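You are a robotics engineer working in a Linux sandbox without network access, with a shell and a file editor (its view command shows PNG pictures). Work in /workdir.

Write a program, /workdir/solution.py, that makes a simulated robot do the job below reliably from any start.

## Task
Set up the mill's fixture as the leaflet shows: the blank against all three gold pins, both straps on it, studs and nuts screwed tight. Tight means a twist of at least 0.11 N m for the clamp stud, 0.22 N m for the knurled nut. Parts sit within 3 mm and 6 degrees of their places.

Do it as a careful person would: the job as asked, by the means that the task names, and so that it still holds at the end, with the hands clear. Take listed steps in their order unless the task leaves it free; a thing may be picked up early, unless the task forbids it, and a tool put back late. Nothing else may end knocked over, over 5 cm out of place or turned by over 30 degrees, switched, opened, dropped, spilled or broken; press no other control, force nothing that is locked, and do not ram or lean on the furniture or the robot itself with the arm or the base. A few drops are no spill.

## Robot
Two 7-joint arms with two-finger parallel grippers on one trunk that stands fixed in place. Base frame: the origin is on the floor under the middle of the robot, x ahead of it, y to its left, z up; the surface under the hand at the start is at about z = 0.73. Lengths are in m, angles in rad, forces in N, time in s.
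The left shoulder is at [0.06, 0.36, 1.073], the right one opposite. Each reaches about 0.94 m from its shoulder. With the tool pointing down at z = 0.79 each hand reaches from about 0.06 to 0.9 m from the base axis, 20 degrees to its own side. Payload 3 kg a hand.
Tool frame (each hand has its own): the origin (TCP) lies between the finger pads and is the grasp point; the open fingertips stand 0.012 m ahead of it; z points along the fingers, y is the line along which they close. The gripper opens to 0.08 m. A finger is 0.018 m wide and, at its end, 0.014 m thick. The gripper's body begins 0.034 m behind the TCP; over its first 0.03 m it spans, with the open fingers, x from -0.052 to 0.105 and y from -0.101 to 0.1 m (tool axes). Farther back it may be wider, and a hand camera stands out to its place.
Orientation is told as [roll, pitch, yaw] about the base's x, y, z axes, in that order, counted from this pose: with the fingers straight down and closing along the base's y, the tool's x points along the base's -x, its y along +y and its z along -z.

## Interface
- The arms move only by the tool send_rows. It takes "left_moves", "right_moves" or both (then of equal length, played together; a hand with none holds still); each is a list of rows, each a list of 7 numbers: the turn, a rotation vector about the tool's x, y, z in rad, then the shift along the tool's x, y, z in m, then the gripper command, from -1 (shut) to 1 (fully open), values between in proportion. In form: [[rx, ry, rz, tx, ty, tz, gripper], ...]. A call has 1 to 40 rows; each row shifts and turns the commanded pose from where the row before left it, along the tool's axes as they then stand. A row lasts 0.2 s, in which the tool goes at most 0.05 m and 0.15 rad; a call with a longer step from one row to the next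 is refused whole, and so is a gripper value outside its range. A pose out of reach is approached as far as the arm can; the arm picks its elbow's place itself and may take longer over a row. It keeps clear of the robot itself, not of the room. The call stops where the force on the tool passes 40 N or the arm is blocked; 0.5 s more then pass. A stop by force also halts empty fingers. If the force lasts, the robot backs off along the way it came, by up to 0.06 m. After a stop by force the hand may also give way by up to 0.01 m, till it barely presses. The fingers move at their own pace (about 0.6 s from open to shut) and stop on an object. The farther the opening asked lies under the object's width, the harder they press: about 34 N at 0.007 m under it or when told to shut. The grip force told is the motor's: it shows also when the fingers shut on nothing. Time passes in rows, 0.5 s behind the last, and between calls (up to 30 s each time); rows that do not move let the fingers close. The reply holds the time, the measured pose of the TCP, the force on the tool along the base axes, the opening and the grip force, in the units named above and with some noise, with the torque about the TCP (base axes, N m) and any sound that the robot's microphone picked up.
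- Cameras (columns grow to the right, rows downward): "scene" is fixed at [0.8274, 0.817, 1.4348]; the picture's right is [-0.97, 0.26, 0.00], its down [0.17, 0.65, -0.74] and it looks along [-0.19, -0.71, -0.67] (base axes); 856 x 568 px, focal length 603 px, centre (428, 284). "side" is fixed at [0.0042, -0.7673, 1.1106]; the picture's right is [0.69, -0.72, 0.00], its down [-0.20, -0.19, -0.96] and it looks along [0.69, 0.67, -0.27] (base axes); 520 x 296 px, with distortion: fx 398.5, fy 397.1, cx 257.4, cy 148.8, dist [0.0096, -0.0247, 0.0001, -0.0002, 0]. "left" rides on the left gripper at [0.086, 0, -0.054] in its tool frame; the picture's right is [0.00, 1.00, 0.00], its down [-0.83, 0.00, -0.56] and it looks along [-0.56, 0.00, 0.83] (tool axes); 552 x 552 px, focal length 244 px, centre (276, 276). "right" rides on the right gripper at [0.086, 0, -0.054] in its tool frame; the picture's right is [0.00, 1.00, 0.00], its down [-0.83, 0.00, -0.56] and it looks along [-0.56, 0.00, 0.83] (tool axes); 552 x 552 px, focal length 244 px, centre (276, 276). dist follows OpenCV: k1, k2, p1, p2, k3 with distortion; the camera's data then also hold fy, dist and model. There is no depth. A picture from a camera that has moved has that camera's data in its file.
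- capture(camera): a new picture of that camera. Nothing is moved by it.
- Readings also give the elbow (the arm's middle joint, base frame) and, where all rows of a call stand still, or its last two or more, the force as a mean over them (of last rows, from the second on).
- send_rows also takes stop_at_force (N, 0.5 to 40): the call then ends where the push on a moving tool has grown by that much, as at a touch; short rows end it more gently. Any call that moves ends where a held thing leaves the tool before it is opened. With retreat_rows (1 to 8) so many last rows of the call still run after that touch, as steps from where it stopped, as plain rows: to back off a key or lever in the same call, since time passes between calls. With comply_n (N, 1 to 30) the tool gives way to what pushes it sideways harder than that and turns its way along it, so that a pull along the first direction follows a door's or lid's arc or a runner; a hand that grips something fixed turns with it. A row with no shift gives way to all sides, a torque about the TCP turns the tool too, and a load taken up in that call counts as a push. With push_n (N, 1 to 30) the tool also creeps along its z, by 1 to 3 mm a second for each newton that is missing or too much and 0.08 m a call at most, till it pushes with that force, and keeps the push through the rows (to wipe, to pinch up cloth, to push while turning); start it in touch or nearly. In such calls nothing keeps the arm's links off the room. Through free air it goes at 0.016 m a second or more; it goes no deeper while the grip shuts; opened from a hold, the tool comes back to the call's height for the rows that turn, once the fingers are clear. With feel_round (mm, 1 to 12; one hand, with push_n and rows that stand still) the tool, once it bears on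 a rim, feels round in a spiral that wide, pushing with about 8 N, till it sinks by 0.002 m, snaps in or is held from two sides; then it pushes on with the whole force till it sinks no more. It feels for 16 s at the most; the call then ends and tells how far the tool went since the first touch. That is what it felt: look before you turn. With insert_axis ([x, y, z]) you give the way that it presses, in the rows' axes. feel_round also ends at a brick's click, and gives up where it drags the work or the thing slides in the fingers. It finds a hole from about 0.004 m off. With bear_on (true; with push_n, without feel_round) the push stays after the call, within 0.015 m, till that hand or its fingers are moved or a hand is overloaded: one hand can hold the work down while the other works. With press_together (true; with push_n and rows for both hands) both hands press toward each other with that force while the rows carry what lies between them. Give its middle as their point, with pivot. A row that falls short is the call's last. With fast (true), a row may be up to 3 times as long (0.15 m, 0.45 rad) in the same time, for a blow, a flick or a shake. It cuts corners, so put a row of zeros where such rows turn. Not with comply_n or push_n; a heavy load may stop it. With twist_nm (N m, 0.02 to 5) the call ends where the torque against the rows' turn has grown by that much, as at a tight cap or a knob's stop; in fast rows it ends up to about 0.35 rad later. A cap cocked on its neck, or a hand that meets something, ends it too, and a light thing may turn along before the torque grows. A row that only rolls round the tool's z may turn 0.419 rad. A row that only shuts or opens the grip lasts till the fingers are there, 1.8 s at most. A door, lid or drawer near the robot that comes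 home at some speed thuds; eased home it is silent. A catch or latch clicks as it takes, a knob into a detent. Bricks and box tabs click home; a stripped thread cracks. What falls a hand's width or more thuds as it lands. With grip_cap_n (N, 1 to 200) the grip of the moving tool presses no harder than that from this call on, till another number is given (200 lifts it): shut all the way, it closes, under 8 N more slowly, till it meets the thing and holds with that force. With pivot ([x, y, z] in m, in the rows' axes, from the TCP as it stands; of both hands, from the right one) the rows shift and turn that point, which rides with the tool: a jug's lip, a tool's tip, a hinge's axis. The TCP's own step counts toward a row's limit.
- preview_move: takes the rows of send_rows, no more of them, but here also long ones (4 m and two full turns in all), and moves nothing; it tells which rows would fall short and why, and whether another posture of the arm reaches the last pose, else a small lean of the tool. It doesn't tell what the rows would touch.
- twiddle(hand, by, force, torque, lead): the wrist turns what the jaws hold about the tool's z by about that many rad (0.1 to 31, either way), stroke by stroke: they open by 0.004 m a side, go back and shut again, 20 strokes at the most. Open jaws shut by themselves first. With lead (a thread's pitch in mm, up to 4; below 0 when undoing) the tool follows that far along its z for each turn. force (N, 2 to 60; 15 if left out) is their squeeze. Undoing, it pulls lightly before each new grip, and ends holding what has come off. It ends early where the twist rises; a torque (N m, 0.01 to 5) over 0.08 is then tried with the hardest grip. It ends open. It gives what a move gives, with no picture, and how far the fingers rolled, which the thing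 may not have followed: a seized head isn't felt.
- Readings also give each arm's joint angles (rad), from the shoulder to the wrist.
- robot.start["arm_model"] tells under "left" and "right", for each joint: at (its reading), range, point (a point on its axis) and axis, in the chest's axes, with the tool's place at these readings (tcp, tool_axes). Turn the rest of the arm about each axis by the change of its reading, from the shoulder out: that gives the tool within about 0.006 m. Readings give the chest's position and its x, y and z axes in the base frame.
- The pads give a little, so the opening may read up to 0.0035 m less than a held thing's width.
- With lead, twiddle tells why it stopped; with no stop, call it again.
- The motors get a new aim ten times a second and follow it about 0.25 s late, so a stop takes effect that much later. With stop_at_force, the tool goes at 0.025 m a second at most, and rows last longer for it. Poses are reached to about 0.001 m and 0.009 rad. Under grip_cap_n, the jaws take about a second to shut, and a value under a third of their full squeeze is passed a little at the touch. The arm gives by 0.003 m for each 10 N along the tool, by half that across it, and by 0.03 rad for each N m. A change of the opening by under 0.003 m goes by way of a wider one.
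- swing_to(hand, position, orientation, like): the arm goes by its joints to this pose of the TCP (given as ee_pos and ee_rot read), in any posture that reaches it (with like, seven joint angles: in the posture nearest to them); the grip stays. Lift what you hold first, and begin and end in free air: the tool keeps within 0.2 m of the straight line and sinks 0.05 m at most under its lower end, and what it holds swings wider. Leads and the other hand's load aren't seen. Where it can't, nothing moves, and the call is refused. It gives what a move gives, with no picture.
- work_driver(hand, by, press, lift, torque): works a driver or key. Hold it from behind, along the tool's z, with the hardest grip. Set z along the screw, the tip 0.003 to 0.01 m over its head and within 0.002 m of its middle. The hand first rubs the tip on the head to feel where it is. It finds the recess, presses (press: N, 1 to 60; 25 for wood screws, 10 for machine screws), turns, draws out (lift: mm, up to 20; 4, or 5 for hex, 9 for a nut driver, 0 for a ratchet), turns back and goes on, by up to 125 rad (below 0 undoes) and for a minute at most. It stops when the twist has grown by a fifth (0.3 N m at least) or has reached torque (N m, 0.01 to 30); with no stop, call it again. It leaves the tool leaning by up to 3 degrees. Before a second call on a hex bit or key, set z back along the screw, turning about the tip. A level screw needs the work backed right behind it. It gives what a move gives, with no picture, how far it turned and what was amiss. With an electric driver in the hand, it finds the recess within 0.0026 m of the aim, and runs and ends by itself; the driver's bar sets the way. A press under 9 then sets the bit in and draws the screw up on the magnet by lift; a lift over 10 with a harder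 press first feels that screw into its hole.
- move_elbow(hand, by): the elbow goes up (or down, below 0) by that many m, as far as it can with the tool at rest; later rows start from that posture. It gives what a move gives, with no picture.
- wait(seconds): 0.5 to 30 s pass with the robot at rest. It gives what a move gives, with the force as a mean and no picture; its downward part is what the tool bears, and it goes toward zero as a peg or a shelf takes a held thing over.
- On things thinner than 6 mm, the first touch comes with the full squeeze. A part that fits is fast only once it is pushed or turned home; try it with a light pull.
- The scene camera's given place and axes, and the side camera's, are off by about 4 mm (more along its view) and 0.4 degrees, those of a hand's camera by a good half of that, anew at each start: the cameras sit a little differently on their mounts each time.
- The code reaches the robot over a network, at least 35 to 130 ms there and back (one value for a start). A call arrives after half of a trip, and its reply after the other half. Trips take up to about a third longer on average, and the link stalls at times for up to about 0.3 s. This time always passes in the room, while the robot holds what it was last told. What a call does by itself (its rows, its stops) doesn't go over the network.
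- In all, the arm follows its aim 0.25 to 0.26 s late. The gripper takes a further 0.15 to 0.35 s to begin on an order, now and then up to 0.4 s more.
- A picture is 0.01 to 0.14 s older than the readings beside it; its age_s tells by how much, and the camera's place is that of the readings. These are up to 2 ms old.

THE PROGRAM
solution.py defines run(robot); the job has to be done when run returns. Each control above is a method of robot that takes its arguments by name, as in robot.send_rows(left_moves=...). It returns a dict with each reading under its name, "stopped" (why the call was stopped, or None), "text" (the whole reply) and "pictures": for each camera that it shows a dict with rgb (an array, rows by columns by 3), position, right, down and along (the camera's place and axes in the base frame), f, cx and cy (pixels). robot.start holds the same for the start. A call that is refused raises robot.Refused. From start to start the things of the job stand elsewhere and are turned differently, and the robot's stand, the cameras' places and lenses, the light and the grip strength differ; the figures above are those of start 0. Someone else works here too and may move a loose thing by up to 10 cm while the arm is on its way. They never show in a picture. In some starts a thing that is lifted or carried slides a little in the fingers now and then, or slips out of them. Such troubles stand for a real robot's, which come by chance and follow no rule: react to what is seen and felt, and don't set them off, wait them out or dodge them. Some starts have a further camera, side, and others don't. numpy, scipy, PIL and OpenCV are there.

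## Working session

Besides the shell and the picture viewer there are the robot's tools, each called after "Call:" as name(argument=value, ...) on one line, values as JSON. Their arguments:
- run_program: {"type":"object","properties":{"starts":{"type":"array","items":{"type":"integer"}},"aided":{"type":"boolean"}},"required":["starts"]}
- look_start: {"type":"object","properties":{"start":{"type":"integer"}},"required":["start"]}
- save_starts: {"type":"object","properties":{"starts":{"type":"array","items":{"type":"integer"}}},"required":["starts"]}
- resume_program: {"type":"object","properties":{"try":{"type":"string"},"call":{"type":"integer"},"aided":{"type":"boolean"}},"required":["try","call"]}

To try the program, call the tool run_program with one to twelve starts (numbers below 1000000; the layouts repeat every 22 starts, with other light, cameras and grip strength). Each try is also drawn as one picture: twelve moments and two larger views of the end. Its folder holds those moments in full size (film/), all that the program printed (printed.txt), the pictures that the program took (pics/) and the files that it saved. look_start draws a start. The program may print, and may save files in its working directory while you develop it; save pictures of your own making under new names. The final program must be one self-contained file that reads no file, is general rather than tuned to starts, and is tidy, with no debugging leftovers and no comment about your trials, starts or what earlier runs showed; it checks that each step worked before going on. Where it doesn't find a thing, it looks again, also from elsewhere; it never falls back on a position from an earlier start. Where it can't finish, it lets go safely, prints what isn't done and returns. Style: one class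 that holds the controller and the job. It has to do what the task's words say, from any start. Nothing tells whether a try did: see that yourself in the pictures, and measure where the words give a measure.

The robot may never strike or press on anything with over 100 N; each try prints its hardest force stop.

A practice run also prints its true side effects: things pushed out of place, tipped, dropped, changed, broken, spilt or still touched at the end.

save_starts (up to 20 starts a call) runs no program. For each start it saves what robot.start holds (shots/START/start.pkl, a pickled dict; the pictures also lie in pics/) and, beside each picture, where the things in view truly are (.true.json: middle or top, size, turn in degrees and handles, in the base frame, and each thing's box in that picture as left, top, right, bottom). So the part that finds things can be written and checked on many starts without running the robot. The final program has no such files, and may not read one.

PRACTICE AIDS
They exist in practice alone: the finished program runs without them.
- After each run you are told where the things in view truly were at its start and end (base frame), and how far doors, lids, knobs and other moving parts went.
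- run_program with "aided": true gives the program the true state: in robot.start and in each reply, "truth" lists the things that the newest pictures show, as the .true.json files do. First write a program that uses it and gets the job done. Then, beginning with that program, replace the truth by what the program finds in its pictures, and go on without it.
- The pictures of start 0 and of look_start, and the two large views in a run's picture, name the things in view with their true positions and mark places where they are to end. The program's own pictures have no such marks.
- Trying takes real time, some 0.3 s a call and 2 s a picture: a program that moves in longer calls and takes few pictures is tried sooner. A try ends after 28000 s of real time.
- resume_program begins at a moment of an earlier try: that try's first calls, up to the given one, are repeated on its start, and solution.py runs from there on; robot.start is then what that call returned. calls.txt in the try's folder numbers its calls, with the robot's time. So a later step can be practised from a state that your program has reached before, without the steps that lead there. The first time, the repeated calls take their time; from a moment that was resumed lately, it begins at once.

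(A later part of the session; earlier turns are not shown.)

Call:
run_program(starts=[1,2,4,5,9,10,12,15,16,17,18,19], aided=true)

```text
start 1: the program ran to its end; ended at 1534 s after 627 calls; force stops 0; side effects: none; picture: runs/030_start1/film.png
truly, at the start (base frame, m): rest button middle [0.615, 0.315, 0.743], turned -68.0 degrees; locating pin middle [0.58, 0.252, 0.76], turned -90.0 degrees; rest button middle [0.439, -0.115, 0.743], turned -96.0 degrees; locating pin middle [0.58, 0.204, 0.76], turned -90.0 degrees; rest button middle [0.678, 0.171, 0.743], turned -81.0 degrees; locating pin middle [0.461, 0.035, 0.752], turned 16.0 degrees; datum ball middle [0.58, 0.376, 0.755], turned -9.0 degrees; setting block middle [0.59, -0.542, 0.746], turned -169.0 degrees; flat blank middle [0.498, -0.305, 0.744], turned 117.0 degrees; heel post middle [0.443, 0.183, 0.757], turned 110.0 degrees; toe strap middle [0.547, -0.419, 0.737], turned 180.0 degrees; thick washer middle [0.68, -0.343, 0.752], turned -90.0 degrees; heel post middle [0.658, 0.044, 0.757], turned 145.0 degrees; toe strap middle [0.473, -0.518, 0.737], turned 55.0 degrees; thick washer middle [0.68, -0.389, 0.752], turned -90.0 degrees; clamp stud middle [0.632, 0.252, 0.782], turned -90.0 degrees
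truly, at the end (base frame, m): rest button middle [0.641, 0.345, 0.743], turned -65.0 degrees; locating pin middle [0.58, 0.252, 0.76], turned -90.0 degrees; rest button middle [0.472, -0.012, 0.743], turned -96.0 degrees; locating pin middle [0.58, 0.204, 0.76], turned -90.0 degrees; rest button middle [0.728, 0.189, 0.739], turned -72.0 degrees; locating pin middle [0.501, 0.035, 0.752], turned 16.0 degrees; datum ball middle [0.565, 0.339, 0.755], turned -9.0 degrees; setting block middle [0.438, 0.293, 0.746], turned -30.0 degrees; flat blank middle [0.498, -0.305, 0.744], turned 117.0 degrees; heel post middle [0.443, 0.183, 0.757], turned 110.0 degrees; toe strap middle [0.506, -0.419, 0.737], turned 180.0 degrees; thick washer middle [0.68, -0.343, 0.752], turned -90.0 degrees; heel post middle [0.621, 0.06, 0.757], turned 145.0 degrees; toe strap middle [0.473, -0.518, 0.737], turned 55.0 degrees; thick washer middle [0.68, -0.389, 0.752], turned -90.0 degrees; clamp stud middle [0.632, 0.252, 0.782], turned -90.0 degrees
34 pinches

start 2: the program ran to its end; ended at 1512 s after 623 calls; force stops 1, the hardest at 40 N; side effects: none; picture: runs/030_start2/film.png
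truly, at the start (base frame, m): rest button middle [0.579, 0.225, 0.743], turned -41.0 degrees; locating pin middle [0.51, 0.34, 0.752], turned -111.0 degrees; rest button middle [0.551, 0.175, 0.743], turned 95.0 degrees; locating pin middle [0.63, 0.404, 0.76], turned -90.0 degrees; rest button middle [0.784, 0.384, 0.743], turned -113.0 degrees; locating pin middle [0.605, 0.27, 0.752], turned 73.0 degrees; datum ball middle [0.64, 0.526, 0.739], turned 179.0 degrees; setting block middle [0.698, -0.409, 0.746], turned -47.0 degrees; flat blank middle [0.517, -0.025, 0.744], turned 132.0 degrees; heel post middle [0.529, 0.477, 0.757], turned 35.0 degrees; toe strap middle [0.511, -0.236, 0.737], turned 3.0 degrees; thick washer middle [0.73, -0.142, 0.752], turned -93.0 degrees; heel post middle [0.717, 0.262, 0.757], turned -40.0 degrees; toe strap middle [0.563, -0.427, 0.737], turned 110.0 degrees; thick washer middle [0.729, -0.188, 0.752], turned -84.0 degrees; clamp stud middle [0.682, 0.452, 0.782], turned -90.0 degrees
truly, at the end (base frame, m): rest button middle [0.54, 0.228, 0.743], turned -45.0 degrees; locating pin middle [0.51, 0.34, 0.752], turned -111.0 degrees; rest button middle [0.477, 0.163, 0.743], turned 98.0 degrees; locating pin middle [0.63, 0.404, 0.76], turned -90.0 degrees; rest button middle [0.764, 0.4, 0.739], turned -135.0 degrees; locating pin middle [0.641, 0.256, 0.752], turned 73.0 degrees; datum ball middle [0.632, 0.562, 0.739], turned 11.0 degrees; setting block middle [0.623, -0.144, 0.741], turned 51.0 degrees; flat blank middle [0.517, -0.025, 0.744], turned 132.0 degrees; heel post middle [0.493, 0.462, 0.757], turned 35.0 degrees; toe strap middle [0.547, -0.222, 0.737], turned 0.0 degrees; thick washer middle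 [0.73, -0.142, 0.752], turned -93.0 degrees; heel post middle [0.717, 0.262, 0.757], turned -40.0 degrees; toe strap middle [0.544, -0.351, 0.737], turned 109.0 degrees; thick washer middle [0.729, -0.188, 0.752], turned -84.0 degrees; clamp stud middle [0.682, 0.452, 0.782], turned -90.0 degrees
33 pinches

start 4: the program ran to its end; ended at 1502 s after 556 calls; force stops 0; side effects: none; picture: runs/030_start4/film.png
truly, at the start (base frame, m): rest button middle [0.532, 0.15, 0.743], turned -163.0 degrees; locating pin middle [0.572, 0.404, 0.752], turned 32.0 degrees; rest button middle [0.709, 0.165, 0.743], turned -144.0 degrees; locating pin middle [0.63, 0.304, 0.76], turned -90.0 degrees; rest button middle [0.511, 0.057, 0.743], turned 20.0 degrees; locating pin middle [0.63, 0.256, 0.76], turned -90.0 degrees; datum ball middle [0.756, 0.359, 0.739], turned -90.0 degrees; setting block middle [0.747, -0.558, 0.746], turned 76.0 degrees; flat blank middle [0.58, -0.204, 0.744], turned 1.0 degrees; heel post middle [0.555, 0.025, 0.757], turned 168.0 degrees; toe strap middle [0.592, -0.316, 0.737], turned -11.0 degrees; thick washer middle [0.73, -0.243, 0.752], turned -90.0 degrees; heel post middle [0.632, 0.162, 0.757], turned -55.0 degrees; toe strap middle [0.566, -0.412, 0.737], turned -4.0 degrees; thick washer middle [0.73, -0.288, 0.752], turned -92.0 degrees; clamp stud middle [0.682, 0.352, 0.782], turned -90.0 degrees
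truly, at the end (base frame, m): rest button middle [0.532, 0.15, 0.743], turned -163.0 degrees; locating pin middle [0.573, 0.444, 0.752], turned 32.0 degrees; rest button middle [0.709, 0.165, 0.743], turned -144.0 degrees; locating pin middle [0.63, 0.304, 0.76], turned -90.0 degrees; rest button middle [0.496, 0.051, 0.739], turned -6.0 degrees; locating pin middle [0.63, 0.256, 0.76], turned -90.0 degrees; datum ball middle [0.763, 0.349, 0.739], turned -89.0 degrees; setting block middle [0.49, 0.242, 0.746], turned -135.0 degrees; flat blank middle [0.58, -0.204, 0.744], turned 1.0 degrees; heel post middle [0.489, -0.05, 0.74], turned 135.0 degrees; toe strap middle [0.558, -0.291, 0.737], turned -20.0 degrees; thick washer middle [0.73, -0.243, 0.752], turned -90.0 degrees; heel post middle [0.564, 0.134, 0.757], turned -55.0 degrees; toe strap middle [0.567, -0.412, 0.737], turned -4.0 degrees; thick washer middle [0.73, -0.288, 0.752], turned -92.0 degrees; clamp stud middle [0.682, 0.352, 0.782], turned -90.0 degrees
33 pinches

start 5: the program ran to its end; ended at 1503 s after 597 calls; force stops 0; side effects: none; picture: runs/030_start5/film.png
truly, at the start (base frame, m): rest button middle [0.715, 0.282, 0.743], turned 55.0 degrees; locating pin middle [0.58, 0.402, 0.76], turned -90.0 degrees; rest button middle [0.442, 0.181, 0.743], turned 116.0 degrees; locating pin middle [0.58, 0.354, 0.76], turned -90.0 degrees; rest button middle [0.426, -0.01, 0.743], turned 71.0 degrees; locating pin middle [0.516, 0.16, 0.752], turned 87.0 degrees; datum ball middle [0.732, 0.086, 0.755], turned 1.0 degrees; setting block middle [0.733, -0.183, 0.747], turned -174.0 degrees; flat blank middle [0.519, -0.179, 0.744], turned -138.0 degrees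; heel post middle [0.497, 0.203, 0.757], turned 153.0 degrees; toe strap middle [0.465, -0.295, 0.737], turned -157.0 degrees; thick washer middle [0.68, -0.193, 0.752], turned -90.0 degrees; heel post middle [0.425, 0.091, 0.757], turned 69.0 degrees; toe strap middle [0.499, -0.469, 0.737], turned 101.0 degrees; thick washer middle [0.679, -0.261, 0.744], turned -92.0 degrees; clamp stud middle [0.632, 0.402, 0.782], turned -90.0 degrees
truly, at the end (base frame, m): rest button middle [0.704, 0.348, 0.743], turned 54.0 degrees; locating pin middle [0.58, 0.402, 0.76], turned -90.0 degrees; rest button middle [0.465, 0.171, 0.739], turned -162.0 degrees; locating pin middle [0.58, 0.354, 0.76], turned -90.0 degrees; rest button middle [0.451, -0.013, 0.743], turned 72.0 degrees; locating pin middle [0.441, 0.092, 0.738], turned 92.0 degrees; datum ball middle [0.768, 0.068, 0.755], turned -2.0 degrees; setting block middle [0.465, 0.369, 0.741], turned -91.0 degrees; flat blank middle [0.519, -0.179, 0.744], turned -138.0 degrees; heel post middle [0.497, 0.203, 0.757], turned 153.0 degrees; toe strap middle [0.517, -0.28, 0.737], turned -135.0 degrees; thick washer middle [0.68, -0.193, 0.752], turned -90.0 degrees; heel post middle [0.481, 0.098, 0.74], turned -175.0 degrees; toe strap middle [0.504, -0.476, 0.737], turned 98.0 degrees; thick washer middle [0.679, -0.261, 0.744], turned -92.0 degrees; clamp stud middle [0.632, 0.402, 0.782], turned -90.0 degrees
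34 pinches

start 9: the program ran to its end; ended at 1525 s after 653 calls; force stops 0; side effects: none; picture: runs/030_start9/film.png
truly, at the start (base frame, m): rest button middle [0.463, 0.316, 0.743], turned 40.0 degrees; locating pin middle [0.617, 0.469, 0.752], turned 140.0 degrees; rest button middle [0.447, 0.148, 0.743], turned 80.0 degrees; locating pin middle [0.58, 0.304, 0.76], turned -90.0 degrees; rest button middle [0.488, 0.368, 0.743], turned 109.0 degrees; locating pin middle [0.58, 0.256, 0.76], turned -90.0 degrees; datum ball middle [0.72, 0.042, 0.755], turned -162.0 degrees; setting block middle [0.743, -0.258, 0.746], turned 130.0 degrees; flat blank middle [0.53, -0.212, 0.744], turned 2.0 degrees; heel post middle [0.446, 0.401, 0.757], turned -16.0 degrees; toe strap middle [0.59, -0.313, 0.737], turned -23.0 degrees; thick washer middle [0.68, -0.243, 0.752], turned -90.0 degrees; heel post middle [0.844, 0.332, 0.757], turned 8.0 degrees; toe strap middle [0.501, -0.465, 0.737], turned -129.0 degrees; thick washer middle [0.68, -0.289, 0.752], turned -90.0 degrees; clamp stud middle [0.632, 0.352, 0.782], turned -90.0 degrees
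truly, at the end (base frame, m): rest button middle [0.467, 0.28, 0.743], turned 39.0 degrees; locating pin middle [0.608, 0.438, 0.738], turned -5.0 degrees; rest button middle [0.46, 0.158, 0.743], turned 79.0 degrees; locating pin middle [0.58, 0.304, 0.76], turned -90.0 degrees; rest button middle [0.565, 0.439, 0.743], turned 101.0 degrees; locating pin middle [0.58, 0.256, 0.76], turned -90.0 degrees; datum ball middle [0.72, 0.042, 0.755], turned -162.0 degrees; setting block middle [0.446, 0.043, 0.746], turned 29.0 degrees; flat blank middle [0.53, -0.212, 0.744], turned 2.0 degrees; heel post middle [0.474, 0.43, 0.757], turned -15.0 degrees; toe strap middle [0.55, -0.321, 0.737], turned -2.0 degrees; thick washer middle [0.68, -0.243, 0.752], turned -90.0 degrees; heel post middle [0.805, 0.33, 0.757], turned 8.0 degrees; toe strap middle [0.464, -0.483, 0.737], turned 180.0 degrees; thick washer middle [0.68, -0.289, 0.752], turned -90.0 degrees; clamp stud middle [0.632, 0.352, 0.782], turned -90.0 degrees
39 pinches

start 10: the program ran to its end; ended at 1538 s after 635 calls; force stops 0; side effects: none; picture: runs/030_start10/film.png
truly, at the start (base frame, m): rest button middle [0.578, 0.406, 0.751], turned 25.0 degrees; locating pin middle [0.536, 0.544, 0.752], turned 4.0 degrees; rest button middle [0.486, 0.245, 0.743], turned -163.0 degrees; locating pin middle [0.63, 0.454, 0.76], turned -90.0 degrees; rest button middle [0.761, 0.483, 0.743], turned -135.0 degrees; locating pin middle [0.63, 0.406, 0.76], turned -90.0 degrees; datum ball middle [0.796, 0.093, 0.755], turned 61.0 degrees; setting block middle [0.635, -0.278, 0.746], turned 177.0 degrees; flat blank middle [0.639, -0.065, 0.744], turned 76.0 degrees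; heel post middle [0.866, 0.547, 0.757], turned -27.0 degrees; toe strap middle [0.515, -0.175, 0.737], turned -13.0 degrees; thick washer middle [0.73, -0.094, 0.752], turned -93.0 degrees; heel post middle [0.779, 0.149, 0.757], turned 31.0 degrees; toe strap middle [0.659, -0.354, 0.737], turned 33.0 degrees; thick washer middle [0.73, -0.139, 0.752], turned -90.0 degrees; clamp stud middle [0.682, 0.502, 0.782], turned -90.0 degrees
truly, at the end (base frame, m): rest button middle [0.578, 0.406, 0.751], turned 25.0 degrees; locating pin middle [0.508, 0.572, 0.752], turned 4.0 degrees; rest button middle [0.527, 0.239, 0.739], turned 56.0 degrees; locating pin middle [0.63, 0.454, 0.76], turned -90.0 degrees; rest button middle [0.757, 0.363, 0.743], turned -138.0 degrees; locating pin middle [0.63, 0.406, 0.76], turned -90.0 degrees; datum ball middle [0.796, 0.093, 0.755], turned 61.0 degrees; setting block middle [0.507, -0.025, 0.741], turned -112.0 degrees; flat blank middle [0.639, -0.065, 0.744], turned 76.0 degrees; heel post middle [0.866, 0.547, 0.757], turned -27.0 degrees; toe strap middle [0.552, -0.195, 0.737], turned 0.0 degrees; thick washer middle [0.73, -0.094, 0.752], turned -93.0 degrees; heel post middle [0.778, 0.184, 0.74], turned 6.0 degrees; toe strap middle [0.663, -0.347, 0.737], turned 23.0 degrees; thick washer middle [0.73, -0.139, 0.752], turned -90.0 degrees; clamp stud middle [0.682, 0.502, 0.782], turned -90.0 degrees
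33 pinches

start 12: the program ran to its end; ended at 1504 s after 611 calls; force stops 0; side effects: none; picture: runs/030_start12/film.png
truly, at the start (base frame, m): rest button middle [0.676, 0.441, 0.743], turned -146.0 degrees; locating pin middle [0.619, 0.472, 0.752], turned 107.0 degrees; rest button middle [0.518, 0.278, 0.743], turned -119.0 degrees; locating pin middle [0.68, 0.354, 0.76], turned -90.0 degrees; rest button middle [0.578, 0.145, 0.743], turned -90.0 degrees; locating pin middle [0.68, 0.306, 0.76], turned -90.0 degrees; datum ball middle [0.547, 0.068, 0.755], turned 81.0 degrees; setting block middle [0.881, -0.496, 0.746], turned -91.0 degrees; flat blank middle [0.605, -0.195, 0.744], turned 99.0 degrees; heel post middle [0.517, 0.371, 0.757], turned 17.0 degrees; toe strap middle [0.686, -0.333, 0.737], turned 38.0 degrees; thick washer middle [0.78, -0.193, 0.752], turned -90.0 degrees; heel post middle [0.557, 0.426, 0.74], turned 90.0 degrees; toe strap middle [0.656, -0.468, 0.737], turned -42.0 degrees; thick washer middle [0.78, -0.239, 0.752], turned -90.0 degrees; clamp stud middle [0.732, 0.402, 0.782], turned -90.0 degrees
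truly, at the end (base frame, m): rest button middle [0.661, 0.502, 0.743], turned -150.0 degrees; locating pin middle [0.603, 0.51, 0.752], turned 107.0 degrees; rest button middle [0.518, 0.278, 0.743], turned -119.0 degrees; locating pin middle [0.68, 0.354, 0.76], turned -90.0 degrees; rest button middle [0.542, 0.16, 0.743], turned -90.0 degrees; locating pin middle [0.68, 0.306, 0.76], turned -90.0 degrees; datum ball middle [0.547, 0.068, 0.755], turned 81.0 degrees; setting block middle [0.526, -0.245, 0.741], turned -127.0 degrees; flat blank middle [0.605, -0.195, 0.744], turned 99.0 degrees; heel post middle [0.517, 0.371, 0.757], turned 17.0 degrees; toe strap middle [0.687, -0.33, 0.737], turned 36.0 degrees; thick washer middle [0.78, -0.193, 0.752], turned -90.0 degrees; heel post middle [0.542, 0.462, 0.74], turned 90.0 degrees; toe strap middle [0.656, -0.468, 0.737], turned -42.0 degrees; thick washer middle [0.78, -0.239, 0.752], turned -90.0 degrees; clamp stud middle [0.732, 0.402, 0.782], turned -90.0 degrees
A block has shifted in the fingers.
A block was lost from the fingers.
30 pinches

start 15: the program ran to its end; ended at 1519 s after 616 calls; force stops 0; side effects: none; picture: runs/030_start15/film.png
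truly, at the start (base frame, m): rest button middle [0.559, 0.163, 0.743], turned -19.0 degrees; locating pin middle [0.68, 0.542, 0.752], turned 44.0 degrees; rest button middle [0.684, 0.246, 0.743], turned 49.0 degrees; locating pin middle [0.63, 0.404, 0.76], turned -90.0 degrees; rest button middle [0.783, 0.436, 0.743], turned 15.0 degrees; locating pin middle [0.63, 0.356, 0.76], turned -90.0 degrees; datum ball middle [0.492, 0.217, 0.755], turned 71.0 degrees; setting block middle [0.792, -0.158, 0.746], turned -42.0 degrees; flat blank middle [0.583, -0.131, 0.744], turned 48.0 degrees; heel post middle [0.525, 0.405, 0.757], turned -126.0 degrees; toe strap middle [0.632, -0.298, 0.737], turned -12.0 degrees; thick washer middle [0.73, -0.143, 0.752], turned -90.0 degrees; heel post middle [0.581, 0.239, 0.74], turned -179.0 degrees; toe strap middle [0.507, -0.302, 0.737], turned 26.0 degrees; thick washer middle [0.732, -0.213, 0.744], turned -87.0 degrees; clamp stud middle [0.682, 0.452, 0.782], turned -90.0 degrees
truly, at the end (base frame, m): rest button middle [0.487, 0.151, 0.743], turned -22.0 degrees; locating pin middle [0.641, 0.542, 0.752], turned 43.0 degrees; rest button middle [0.684, 0.246, 0.743], turned 49.0 degrees; locating pin middle [0.63, 0.404, 0.76], turned -90.0 degrees; rest button middle [0.767, 0.401, 0.743], turned 15.0 degrees; locating pin middle [0.63, 0.356, 0.76], turned -90.0 degrees; datum ball middle [0.506, 0.251, 0.755], turned 72.0 degrees; setting block middle [0.48, -0.221, 0.741], turned -15.0 degrees; flat blank middle [0.583, -0.131, 0.744], turned 48.0 degrees; heel post middle [0.525, 0.405, 0.757], turned -126.0 degrees; toe strap middle [0.575, -0.226, 0.737], turned -7.0 degrees; thick washer middle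 [0.73, -0.143, 0.752], turned -90.0 degrees; heel post middle [0.581, 0.239, 0.74], turned -179.0 degrees; toe strap middle [0.507, -0.302, 0.737], turned 26.0 degrees; thick washer middle [0.732, -0.213, 0.744], turned -87.0 degrees; clamp stud middle [0.682, 0.452, 0.782], turned -90.0 degrees
A block has shifted in the fingers.
A block has shifted in the fingers.
A block was lost from the fingers.
27 pinches

start 16: the program ran to its end; ended at 1517 s after 589 calls; force stops 0; side effects: none; picture: runs/030_start16/film.png
truly, at the start (base frame, m): rest button middle [0.563, 0.397, 0.743], turned 66.0 degrees; locating pin middle [0.616, 0.401, 0.752], turned 158.0 degrees; rest button middle [0.434, 0.14, 0.743], turned 81.0 degrees; locating pin middle [0.58, 0.304, 0.76], turned -90.0 degrees; rest button middle [0.432, 0.031, 0.743], turned -149.0 degrees; locating pin middle [0.58, 0.256, 0.76], turned -90.0 degrees; datum ball middle [0.51, 0.1, 0.755], turned -104.0 degrees; setting block middle [0.807, -0.495, 0.746], turned 62.0 degrees; flat blank middle [0.488, -0.227, 0.744], turned -32.0 degrees; heel post middle [0.694, 0.197, 0.757], turned -91.0 degrees; toe strap middle [0.525, -0.34, 0.737], turned 2.0 degrees; thick washer middle [0.68, -0.243, 0.752], turned -90.0 degrees; heel post middle [0.707, 0.362, 0.74], turned 91.0 degrees; toe strap middle [0.488, -0.501, 0.737], turned 134.0 degrees; thick washer middle [0.68, -0.289, 0.752], turned -90.0 degrees; clamp stud middle [0.632, 0.352, 0.782], turned -90.0 degrees
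truly, at the end (base frame, m): rest button middle [0.563, 0.397, 0.743], turned 66.0 degrees; locating pin middle [0.616, 0.441, 0.752], turned 158.0 degrees; rest button middle [0.434, 0.14, 0.743], turned 81.0 degrees; locating pin middle [0.58, 0.304, 0.76], turned -90.0 degrees; rest button middle [0.432, 0.031, 0.743], turned -149.0 degrees; locating pin middle [0.58, 0.256, 0.76], turned -90.0 degrees; datum ball middle [0.496, 0.13, 0.739], turned 89.0 degrees; setting block middle [0.47, 0.057, 0.741], turned 121.0 degrees; flat blank middle [0.488, -0.227, 0.744], turned -32.0 degrees; heel post middle [0.723, 0.226, 0.757], turned -91.0 degrees; toe strap middle [0.525, -0.34, 0.737], turned 2.0 degrees; thick washer middle [0.68, -0.243, 0.752], turned -90.0 degrees; heel post middle [0.706, 0.418, 0.74], turned 90.0 degrees; toe strap middle [0.526, -0.515, 0.737], turned 135.0 degrees; thick washer middle [0.68, -0.289, 0.752], turned -90.0 degrees; clamp stud middle [0.632, 0.352, 0.782], turned -90.0 degrees
A block could not be taken; looking again.
27 pinches

start 17: the program ran to its end; ended at 1514 s after 612 calls; force stops 0; side effects: none; picture: runs/030_start17/film.png
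truly, at the start (base frame, m): rest button middle [0.679, 0.394, 0.743], turned -43.0 degrees; locating pin middle [0.58, 0.502, 0.76], turned -90.0 degrees; rest button middle [0.488, 0.56, 0.739], turned -160.0 degrees; locating pin middle [0.58, 0.454, 0.76], turned -90.0 degrees; rest button middle [0.749, 0.461, 0.743], turned -94.0 degrees; locating pin middle [0.556, 0.312, 0.752], turned -136.0 degrees; datum ball middle [0.478, 0.393, 0.755], turned 0.0 degrees; setting block middle [0.786, -0.173, 0.746], turned -145.0 degrees; flat blank middle [0.566, -0.077, 0.744], turned 120.0 degrees; heel post middle [0.504, 0.177, 0.757], turned 117.0 degrees; toe strap middle [0.46, -0.116, 0.737], turned -109.0 degrees; thick washer middle [0.68, -0.093, 0.752], turned -90.0 degrees; heel post middle [0.452, 0.157, 0.757], turned -87.0 degrees; toe strap middle [0.535, -0.303, 0.737], turned -76.0 degrees; thick washer middle [0.68, -0.139, 0.752], turned -90.0 degrees; clamp stud middle [0.632, 0.502, 0.782], turned -90.0 degrees
truly, at the end (base frame, m): rest button middle [0.679, 0.394, 0.743], turned -43.0 degrees; locating pin middle [0.58, 0.502, 0.76], turned -90.0 degrees; rest button middle [0.556, 0.6, 0.739], turned -123.0 degrees; locating pin middle [0.58, 0.454, 0.76], turned -90.0 degrees; rest button middle [0.749, 0.461, 0.743], turned -94.0 degrees; locating pin middle [0.573, 0.288, 0.738], turned -145.0 degrees; datum ball middle [0.453, 0.462, 0.739], turned -136.0 degrees; setting block middle [0.581, -0.205, 0.741], turned -150.0 degrees; flat blank middle [0.566, -0.077, 0.744], turned 120.0 degrees; heel post middle [0.504, 0.177, 0.757], turned 117.0 degrees; toe strap middle [0.46, -0.116, 0.737], turned -109.0 degrees; thick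 washer middle [0.68, -0.093, 0.752], turned -90.0 degrees; heel post middle [0.474, 0.046, 0.74], turned 2.0 degrees; toe strap middle [0.535, -0.303, 0.737], turned -76.0 degrees; thick washer middle [0.68, -0.139, 0.752], turned -90.0 degrees; clamp stud middle [0.632, 0.502, 0.782], turned -90.0 degrees
34 pinches

start 18: the program ran to its end; ended at 1537 s after 637 calls; force stops 0; side effects: none; picture: runs/030_start18/film.png
truly, at the start (base frame, m): rest button middle [0.687, 0.278, 0.743], turned 69.0 degrees; locating pin middle [0.58, 0.452, 0.76], turned -90.0 degrees; rest button middle [0.441, 0.309, 0.743], turned 163.0 degrees; locating pin middle [0.58, 0.404, 0.76], turned -90.0 degrees; rest button middle [0.466, 0.383, 0.743], turned 134.0 degrees; locating pin middle [0.509, 0.26, 0.752], turned 9.0 degrees; datum ball middle [0.784, 0.32, 0.755], turned 69.0 degrees; setting block middle [0.616, -0.199, 0.746], turned 48.0 degrees; flat blank middle [0.48, -0.045, 0.744], turned -34.0 degrees; heel post middle [0.431, 0.514, 0.757], turned -46.0 degrees; toe strap middle [0.489, -0.165, 0.737], turned -21.0 degrees; thick washer middle [0.68, -0.143, 0.752], turned -90.0 degrees; heel post middle [0.762, 0.116, 0.757], turned 41.0 degrees; toe strap middle [0.571, -0.37, 0.737], turned -87.0 degrees; thick washer middle [0.68, -0.189, 0.752], turned -90.0 degrees; clamp stud middle [0.632, 0.452, 0.782], turned -90.0 degrees
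truly, at the end (base frame, m): rest button middle [0.707, 0.33, 0.739], turned -41.0 degrees; locating pin middle [0.58, 0.452, 0.76], turned -90.0 degrees; rest button middle [0.441, 0.309, 0.743], turned 163.0 degrees; locating pin middle [0.58, 0.404, 0.76], turned -90.0 degrees; rest button middle [0.45, 0.419, 0.743], turned 133.0 degrees; locating pin middle [0.469, 0.205, 0.738], turned -139.0 degrees; datum ball middle [0.745, 0.334, 0.755], turned 67.0 degrees; setting block middle [0.465, -0.271, 0.746], turned -90.0 degrees; flat blank middle [0.48, -0.045, 0.744], turned -34.0 degrees; heel post middle [0.431, 0.514, 0.757], turned -46.0 degrees; toe strap middle [0.46, -0.167, 0.737], turned -22.0 degrees; thick washer middle [0.68, -0.143, 0.752], turned -90.0 degrees; heel post middle [0.762, 0.116, 0.757], turned 41.0 degrees; toe strap middle [0.559, -0.367, 0.737], turned -90.0 degrees; thick washer middle [0.68, -0.189, 0.752], turned -90.0 degrees; clamp stud middle [0.632, 0.452, 0.782], turned -90.0 degrees
32 pinches

start 19: the program ran to its end; ended at 1718 s after 709 calls; force stops 0; side effects: fx button0 on the floor; fx ball on the floor; picture: runs/030_start19/film.png
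truly, at the start (base frame, m): rest button middle [0.411, 0.525, 0.743], turned 53.0 degrees; locating pin middle [0.668, 0.517, 0.752], turned -88.0 degrees; rest button middle [0.682, 0.239, 0.743], turned 114.0 degrees; locating pin middle [0.49, 0.431, 0.752], turned 98.0 degrees; rest button middle [0.507, 0.174, 0.743], turned -179.0 degrees; locating pin middle [0.58, 0.356, 0.76], turned -90.0 degrees; datum ball middle [0.514, 0.5, 0.755], turned 43.0 degrees; setting block middle [0.538, -0.379, 0.746], turned -127.0 degrees; flat blank middle [0.476, -0.037, 0.744], turned -50.0 degrees; heel post middle [0.704, 0.397, 0.74], turned -90.0 degrees; toe strap middle [0.491, -0.202, 0.737], turned -45.0 degrees; thick washer middle [0.68, -0.143, 0.752], turned -90.0 degrees; heel post middle [0.632, 0.554, 0.757], turned 87.0 degrees; toe strap middle [0.473, -0.355, 0.737], turned 107.0 degrees; thick washer middle [0.68, -0.189, 0.752], turned -90.0 degrees; clamp stud middle [0.632, 0.452, 0.782], turned -90.0 degrees
truly, at the end (base frame, m): rest button middle [-0.326, 0.575, 0.009], turned -98.0 degrees; locating pin middle [0.683, 0.555, 0.752], turned -90.0 degrees; rest button middle [0.604, 0.255, 0.743], turned 114.0 degrees; locating pin middle [0.456, 0.446, 0.752], turned 100.0 degrees; rest button middle [0.507, 0.174, 0.743], turned -179.0 degrees; locating pin middle [0.58, 0.356, 0.76], turned -90.0 degrees; datum ball middle [0.609, 0.785, 0.009], turned -92.0 degrees; setting block middle [0.515, -0.3, 0.746], turned 120.0 degrees; flat blank middle [0.476, -0.037, 0.744], turned -50.0 degrees; heel post middle [0.725, 0.418, 0.74], turned -79.0 degrees; toe strap middle [0.491, -0.202, 0.737], turned -45.0 degrees; thick washer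 middle [0.68, -0.143, 0.752], turned -90.0 degrees; heel post middle [0.632, 0.554, 0.757], turned 87.0 degrees; toe strap middle [0.471, -0.395, 0.737], turned 105.0 degrees; thick washer middle [0.68, -0.189, 0.752], turned -90.0 degrees; clamp stud middle [0.632, 0.452, 0.782], turned -90.0 degrees
27 pinches
```

```bash
cd /workdir; ls; ls src tmp dev | head -150; wc -l src/*; ls runs | tail -30
```

```text
dev
pics
runs
shots
solution.py
src
start0
tmp
dev:
__pycache__
base.py
dbg.py
e1.py
e2.py
e3.py
e4.py
e5.py
e6.py
e7.py
resume.txt

src:
a2_kinds.py
a_head.py
b2_grasp.py
b_hand.py
c_cal.py
d_see.py
e_plan.py
f_arm.py
g_act.py
h_job.py

tmp:
L
_m.py
a.png
b.png
ba.py
ba2.py
build.py
cal.pkl
case_025_start57.pkl
case_025_start65.pkl
case_025_start67.pkl
col.pkl
d_new.py
ds.py
e.py
ed.py
edit28.py
edit29.py
edit30.py
edit31.py
edit32.py
end028a.png
end028b.png
fails.pkl
found0.pkl
found1.pkl
found10.pkl
found11.pkl
found12.pkl
found13.pkl
found14.pkl
found15.pkl
found16.pkl
found17.pkl
found18.pkl
found19.pkl
found2.pkl
found20.pkl
found21.pkl
found3.pkl
found4.pkl
found5.pkl
found6.pkl
found7.pkl
found8.pkl
found9.pkl
g.py
lint.py
m1.py
maps0.pkl
maps1.pkl
maps10.pkl
maps11.pkl
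maps12.pkl
maps13.pkl
maps14.pkl
maps15.pkl
maps16.pkl
maps17.pkl
maps18.pkl
maps19.pkl
maps2.pkl
maps20.pkl
maps21.pkl
maps3.pkl
maps4.pkl
maps5.pkl
maps6.pkl
maps7.pkl
maps8.pkl
maps9.pkl
mem.txt
mk.py
o1.txt
o2.txt
off.py
p1.py
p2.py
p3.py
rp.py
sc0.png
sc1.png
sc2.png
sc3.png
sc4.png
sc5.png
sol_028.py
src_016
src_021
src_022
src_023
src_024
src_025
src_027
src_030
t1.py
t10.py
t11.py
t11_after.txt
t11_before.txt
t12.py
t13.py
t14.py
t15.py
t16.py
t17.py
t18.py
t19.py
t2.py
t20.py
t21.py
t3.py
t30.py
t31.py
t32.py
t33.py
t34.py
t35.py
t36.py
t37.py
t38.py
t39.py
t4.py
t40.py
   117 src/a2_kinds.py
   125 src/a_head.py
   100 src/b2_grasp.py
   163 src/b_hand.py
   104 src/c_cal.py
   377 src/d_see.py
   216 src/e_plan.py
   208 src/f_arm.py
   391 src/g_act.py
   105 src/h_job.py
  1906 total
028_start130
028_start131
028_start132
028_start133
028_start134
028_start135
029_start136
029_start137
029_start138
029_start139
029_start140
029_start141
029_start153
029_start154
029_start161
029_start176
029_start198
029_start220
030_start1
030_start10
030_start12
030_start15
030_start16
030_start17
030_start18
030_start19
030_start2
030_start4
030_start5
030_start9
```

```bash
cd /workdir; cat src/b2_grasp.py; cat dev/e7.py
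```

```text
@functools.cache
def hand_points(width):
    """Points on the gripper's skin at an opening in mm; all but the fingers are taken a little larger."""
    boxes = np.array(hand_boxes(width), float).reshape(-1, 3, 2)
    boxes[6:] += [-2, 2]
    points = []
    for index, bounds in enumerate(boxes):
        spacing = 7 if index < 6 else 11 if bounds[2, 1] > -60 else 20
        ticks = [np.linspace(low, high, int(np.ceil((high - low) / spacing)) + 1) for low, high in bounds]
        grid = np.stack(np.meshgrid(*ticks), -1).reshape(-1, 1, 3)
        buried = ((grid > boxes[..., 0]) & (grid < boxes[..., 1])).all(2).any(1)
        points.append(grid[~buried & (grid[:, 0, 2] > bounds[2, 0] - (index < 6)), 0])
    return np.vstack(points) * MM


@functools.cache
def grasps_of(name):
    """The ways to hold a sort of part: tool poses in its frame, each with its width and its risk."""
    shape, grasps = KINDS[name], {}
    low, high = shape.points.min(0) - MM, shape.points.max(0) + MM
    for face in shape.faces:
        span = face.z1 - face.z0
        patch = np.mgrid[-face.half:face.half + 0.1, 0:1, face.z0 + 0.5:face.z1].reshape(3, -1).T * MM
        body = hand_points(face.width)[hand_points(face.width)[:, 2] < -31 * MM]
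        heights = np.linspace(face.z0 + min(7, span / 2), face.z1 - min(4, span / 2), 2 + int(span / 14))
        for tilt, x, z, depth, flip in itertools.product(TILTS, face.stations, heights, (0, 4, 7, 10.5),
                                                         (0, np.pi) if shape.folds == 1 else (0,)):
            axes = turn(y=tilt) @ DOWN_POSE @ turn(z=flip)
            tcp = np.array([x, 0, z]) * MM - axes[:, 2] * depth * MM
            on_pad = (patch - tcp) @ axes / MM
            contact = ((np.abs(on_pad[:, 0]) < 8.5) & (np.abs(on_pad[:, 2] - 1.5) < 9.7)).sum()
            contact /= 17 if face.half else 1
            pose = face.pose @ frame(tcp, axes)
            points = carry(pose, body)
            if contact >= face.least and not ((points > low) & (points < high)).all(1).any():
                risk = (face.risk + 1.2 * min(abs(tilt), 1) + 1.5 * max(1 - contact / min(14, span), 0) ** 2
                        + abs(x) / (face.half or 15) + 0.01 * abs(on_pad[:, 2].mean()))
                grasps[face.width, tilt, flip, *np.round(tcp / (2 * MM))] = Record(
                    pose=pose, width=face.width, risk=risk, tilt=abs(tilt), offset=abs(x), rough=False)
    return list(grasps.values())


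def pinches_of(part):
    """Rough grips with the fingertips on any bit of a part as it lies, good enough to drag it."""
    rings = [ring for body in part.shape.pieces for ring in np.linspace(body.foot, body.top, 12)]
    skin = carry(part.pose, np.vstack([ring if len(ring) > 4 else along_edges(ring) for ring in rings]))
    bottom, top, middle, pinches = skin[:, 2].min(), skin[:, 2].max(), middle_of(part) * [1, 1, 0], []
    heights = sorted({max(z, bottom + MM) for z in (top - 0.04, (bottom + top) / 2 - 5 * MM, top - 0.012)})
    for yaw, tilt, lean in itertools.product(np.linspace(0, 2 * np.pi, 24, endpoint=False),
                                             np.linspace(-0.9, 0.9, 11), np.linspace(-0.3, 0.3, 5)):
        ahead, axes = turn(z=yaw)[:, 0], turn(z=yaw) @ turn(y=tilt) @ turn(x=lean) @ DOWN_POSE
        tip, reach = axes @ [0, 0, 12.3 * MM] - np.abs(axes[2]) @ [9, 20, 0] * MM * UP, (skin - middle) @ ahead
        for along, z in itertools.product(np.linspace(reach.min() - 3 * MM, reach.max() + 3 * MM, 9), heights):
            tcp = middle + along * ahead + z * UP - tip
            near = (skin - tcp) @ axes / MM
            near = near[(np.abs(near[:, 0]) < 9) & (np.abs(near[:, 2] - 1.5) < 10.5)]
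            if len(near) < 10 or np.ptp(near, axis=0).min() < 2.8 or np.ptp(near[:, 1]) > 80 - 2 * TAKING_GAP:
                continue
            low, high = near[:, 1].min(), near[:, 1].max()
            sides = np.array([near[np.abs(near[:, 1] - y) < 1].mean(0)[::2] for y in (low, high)])
            askew, edgy = np.linalg.norm(sides[0] - sides[1]), np.abs(sides - (0, 1.5)).max()
            pose = frame(tcp + axes[:, 1] * (low + high) / 2 * MM, axes)
            pinches.append(Record(pose=np.linalg.solve(part.pose, pose), width=2 * round((high - low) / 2),
                                  risk=abs(tilt) + (high - low) / 15 + askew / 4 + 2 * (edgy / 9) ** 4
                                  + 3 * abs(lean) + abs(along - reach.mean()) / 0.03 + 60 * (z - heights[0]),
                                  tilt=0, offset=0, rough=True))
    return pinches


def middle_of(part):
    return carry(part.pose, part.shape.middle)


def apart(shape, pose, other):
    """How far any point of a part moves from one pose to another."""
    return np.linalg.norm(carry(pose, shape.points) - carry(other, shape.points), axis=1).max()


def spun(pose, count):
    """A pose turned about its own z in so many equal steps."""
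    return np.array([pose @ frame(axes=turn(z=2 * np.pi * step / count)) for step in range(count)])


def resting(shape, axes):
    """The pose of a part, turned by axes, that lies on z = 0 with its middle over the origin."""
    return frame(-(axes @ shape.middle) - UP * ((shape.points - shape.middle) @ axes[2]).min(), axes)


def station(poses, **traits):
    """A place where a hand takes or leaves a part, with all the poses that are alike there."""
    usual = dict(final=False, tilt=np.inf, offset=np.inf, risk=0, depth=0, push=4, drop=0, gap=TAKING_GAP,
                 shift=np.zeros(3), misses=(), settled=None)
    return Record(poses=poses, **usual | traits)


def let_fall(place, **traits):
    """A station at which a part is let go a little above its rest, which leaves room for a slanting hand."""
    return Record(**vars(place) | dict(drop=5 * MM, risk=place.risk + 0.8, settled=place) | traits)


def run(robot):
    cv2.setNumThreads(1)
    j = FixtureJob(robot); attach(j); j.get_bearings()
    rng = np.random.default_rng(int(abs(j.state['left_ee_pos'][0] * 7 + j.fixture[1, 3] + j.fixture[0, 3]) * 1e6))
    rows = []
    def trial(part):
        maps, points = j.height_maps(part), carry(part.pose, part.shape.points)
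        floor = (np.abs(maps[..., 0] - j.table) < 5 * MM) & cv2.resize(j.bench, None, fx=2, fy=2)
        room = cv2.distanceTransform(floor, cv2.DIST_L2, 5).clip(0, 60) * CELL / 2
        ways = []
        for shift in circle(40, 0, corners=16):
            path = sample(room, 2 * j.cells(shadow(points) + np.linspace(0, shift, 8)[:, None], AREA))
            end = middle_of(part) + shift
            reach = min(np.linalg.norm((end - s)[:2]) for s in j.shoulder.values())
            if path[2:].min() > 0:
                ways.append((min(path[-1].min(), .04) - max(reach - .62, 0) * .3 - max(.47 - end[0], 0) + rng.uniform(0, .02), shift))
        if not ways: return False
        shift = max(ways, key=lambda w: w[0])[1]
        pinches = pinches_of(part)
        w = np.exp(-np.array([p.risk for p in pinches]) / rng.choice([0.8, 2, 5]))
        some = [pinches[i] for i in rng.choice(len(pinches), 60, p=w / w.sum())]
        risks = j.rate(station(part.pose[None], shift=shift), some, maps)[0]
        ok = np.flatnonzero(risks.min(0) < 2.6)
        if not len(ok): return False
        pinch, hand = some[ok[0]], HANDS[risks[:, ok[0]].argmin()]
        if j.active and risks[HANDS.index(j.active), ok[0]] < 2.6: hand = j.active
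        move = Record(part=part, hand=hand, grasp=pinch, source=part.pose, shift=shift, opening=pinch.width + 2 * TAKING_GAP, entry=np.zeros(3))
        row = dict(name=part.name, pose=part.pose.copy(), pinch=pinch.pose, width=pinch.width, risk=pinch.risk, shift=shift, got=None, end=None)
        grip = j.grip
        def grip2(hand, opening, **k):
            grip(hand, opening, **k)
            if opening == 0: row.update(got=j.width(hand), tool=j.tool(hand), seen=part.pose.copy())
        j.grip = grip2
        if j.grab(move, force=12):
            j.straight(hand, shifted(j.aim[hand], shift + MM * UP), 0.005, stop_at_force=10)
            part.pose = j.tool(hand) @ part.held; row['kept'] = j.width(hand)
            j.let_go(hand, move.opening)
        j.grip = grip; rows.append(row)
        part.origin = row['pose'] if part.origin is None else part.origin
        try:
            j.find(part, middle_of(part)); row['end'] = part.pose.copy()
        finally:
            pickle.dump(rows, open('rows.pkl', 'wb'))
        return True
    gone = []
    for n in range(400):
        if j.state['clock'] > 1500: break
        name = rng.choice(['block'] * 8 + ['button', 'button', 'pin', 'pin', 'post', 'ball', 'nut', 'strap'])
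        able = [p for p in j.loose() if p.name == name and p.pose is not None and not any(p is g for g in gone)
                and carry(p.pose, p.shape.points)[:, 2].min() < j.table + 2 * MM
                and (name in ('block', 'button', 'nut', 'strap') or p.pose[2, 2] < .5 or rng.random() < .4)]
        if not able: continue
        part = able[rng.integers(len(able))]
        try:
            far = min(np.linalg.norm((middle_of(part) - s)[:2]) for s in j.shoulder.values()) > .74
            if name == 'block' and (far or part.pose[2, 2] < .9 and rng.random() < .3):
                for _ in range(3):
                    spots = j.stopovers(part, [(UPRIGHT, None)], j.height_maps(part))
                    if move := j.plan(part, [s for s in spots if not s.depth]): j.carry_out(move)
                    if not move or part.pose[2, 2] > .9: break
            trial(part)
        except RuntimeError as e:
            log('TROUBLE', e); gone.append(part)
    print(len(rows), 'pinches')
```

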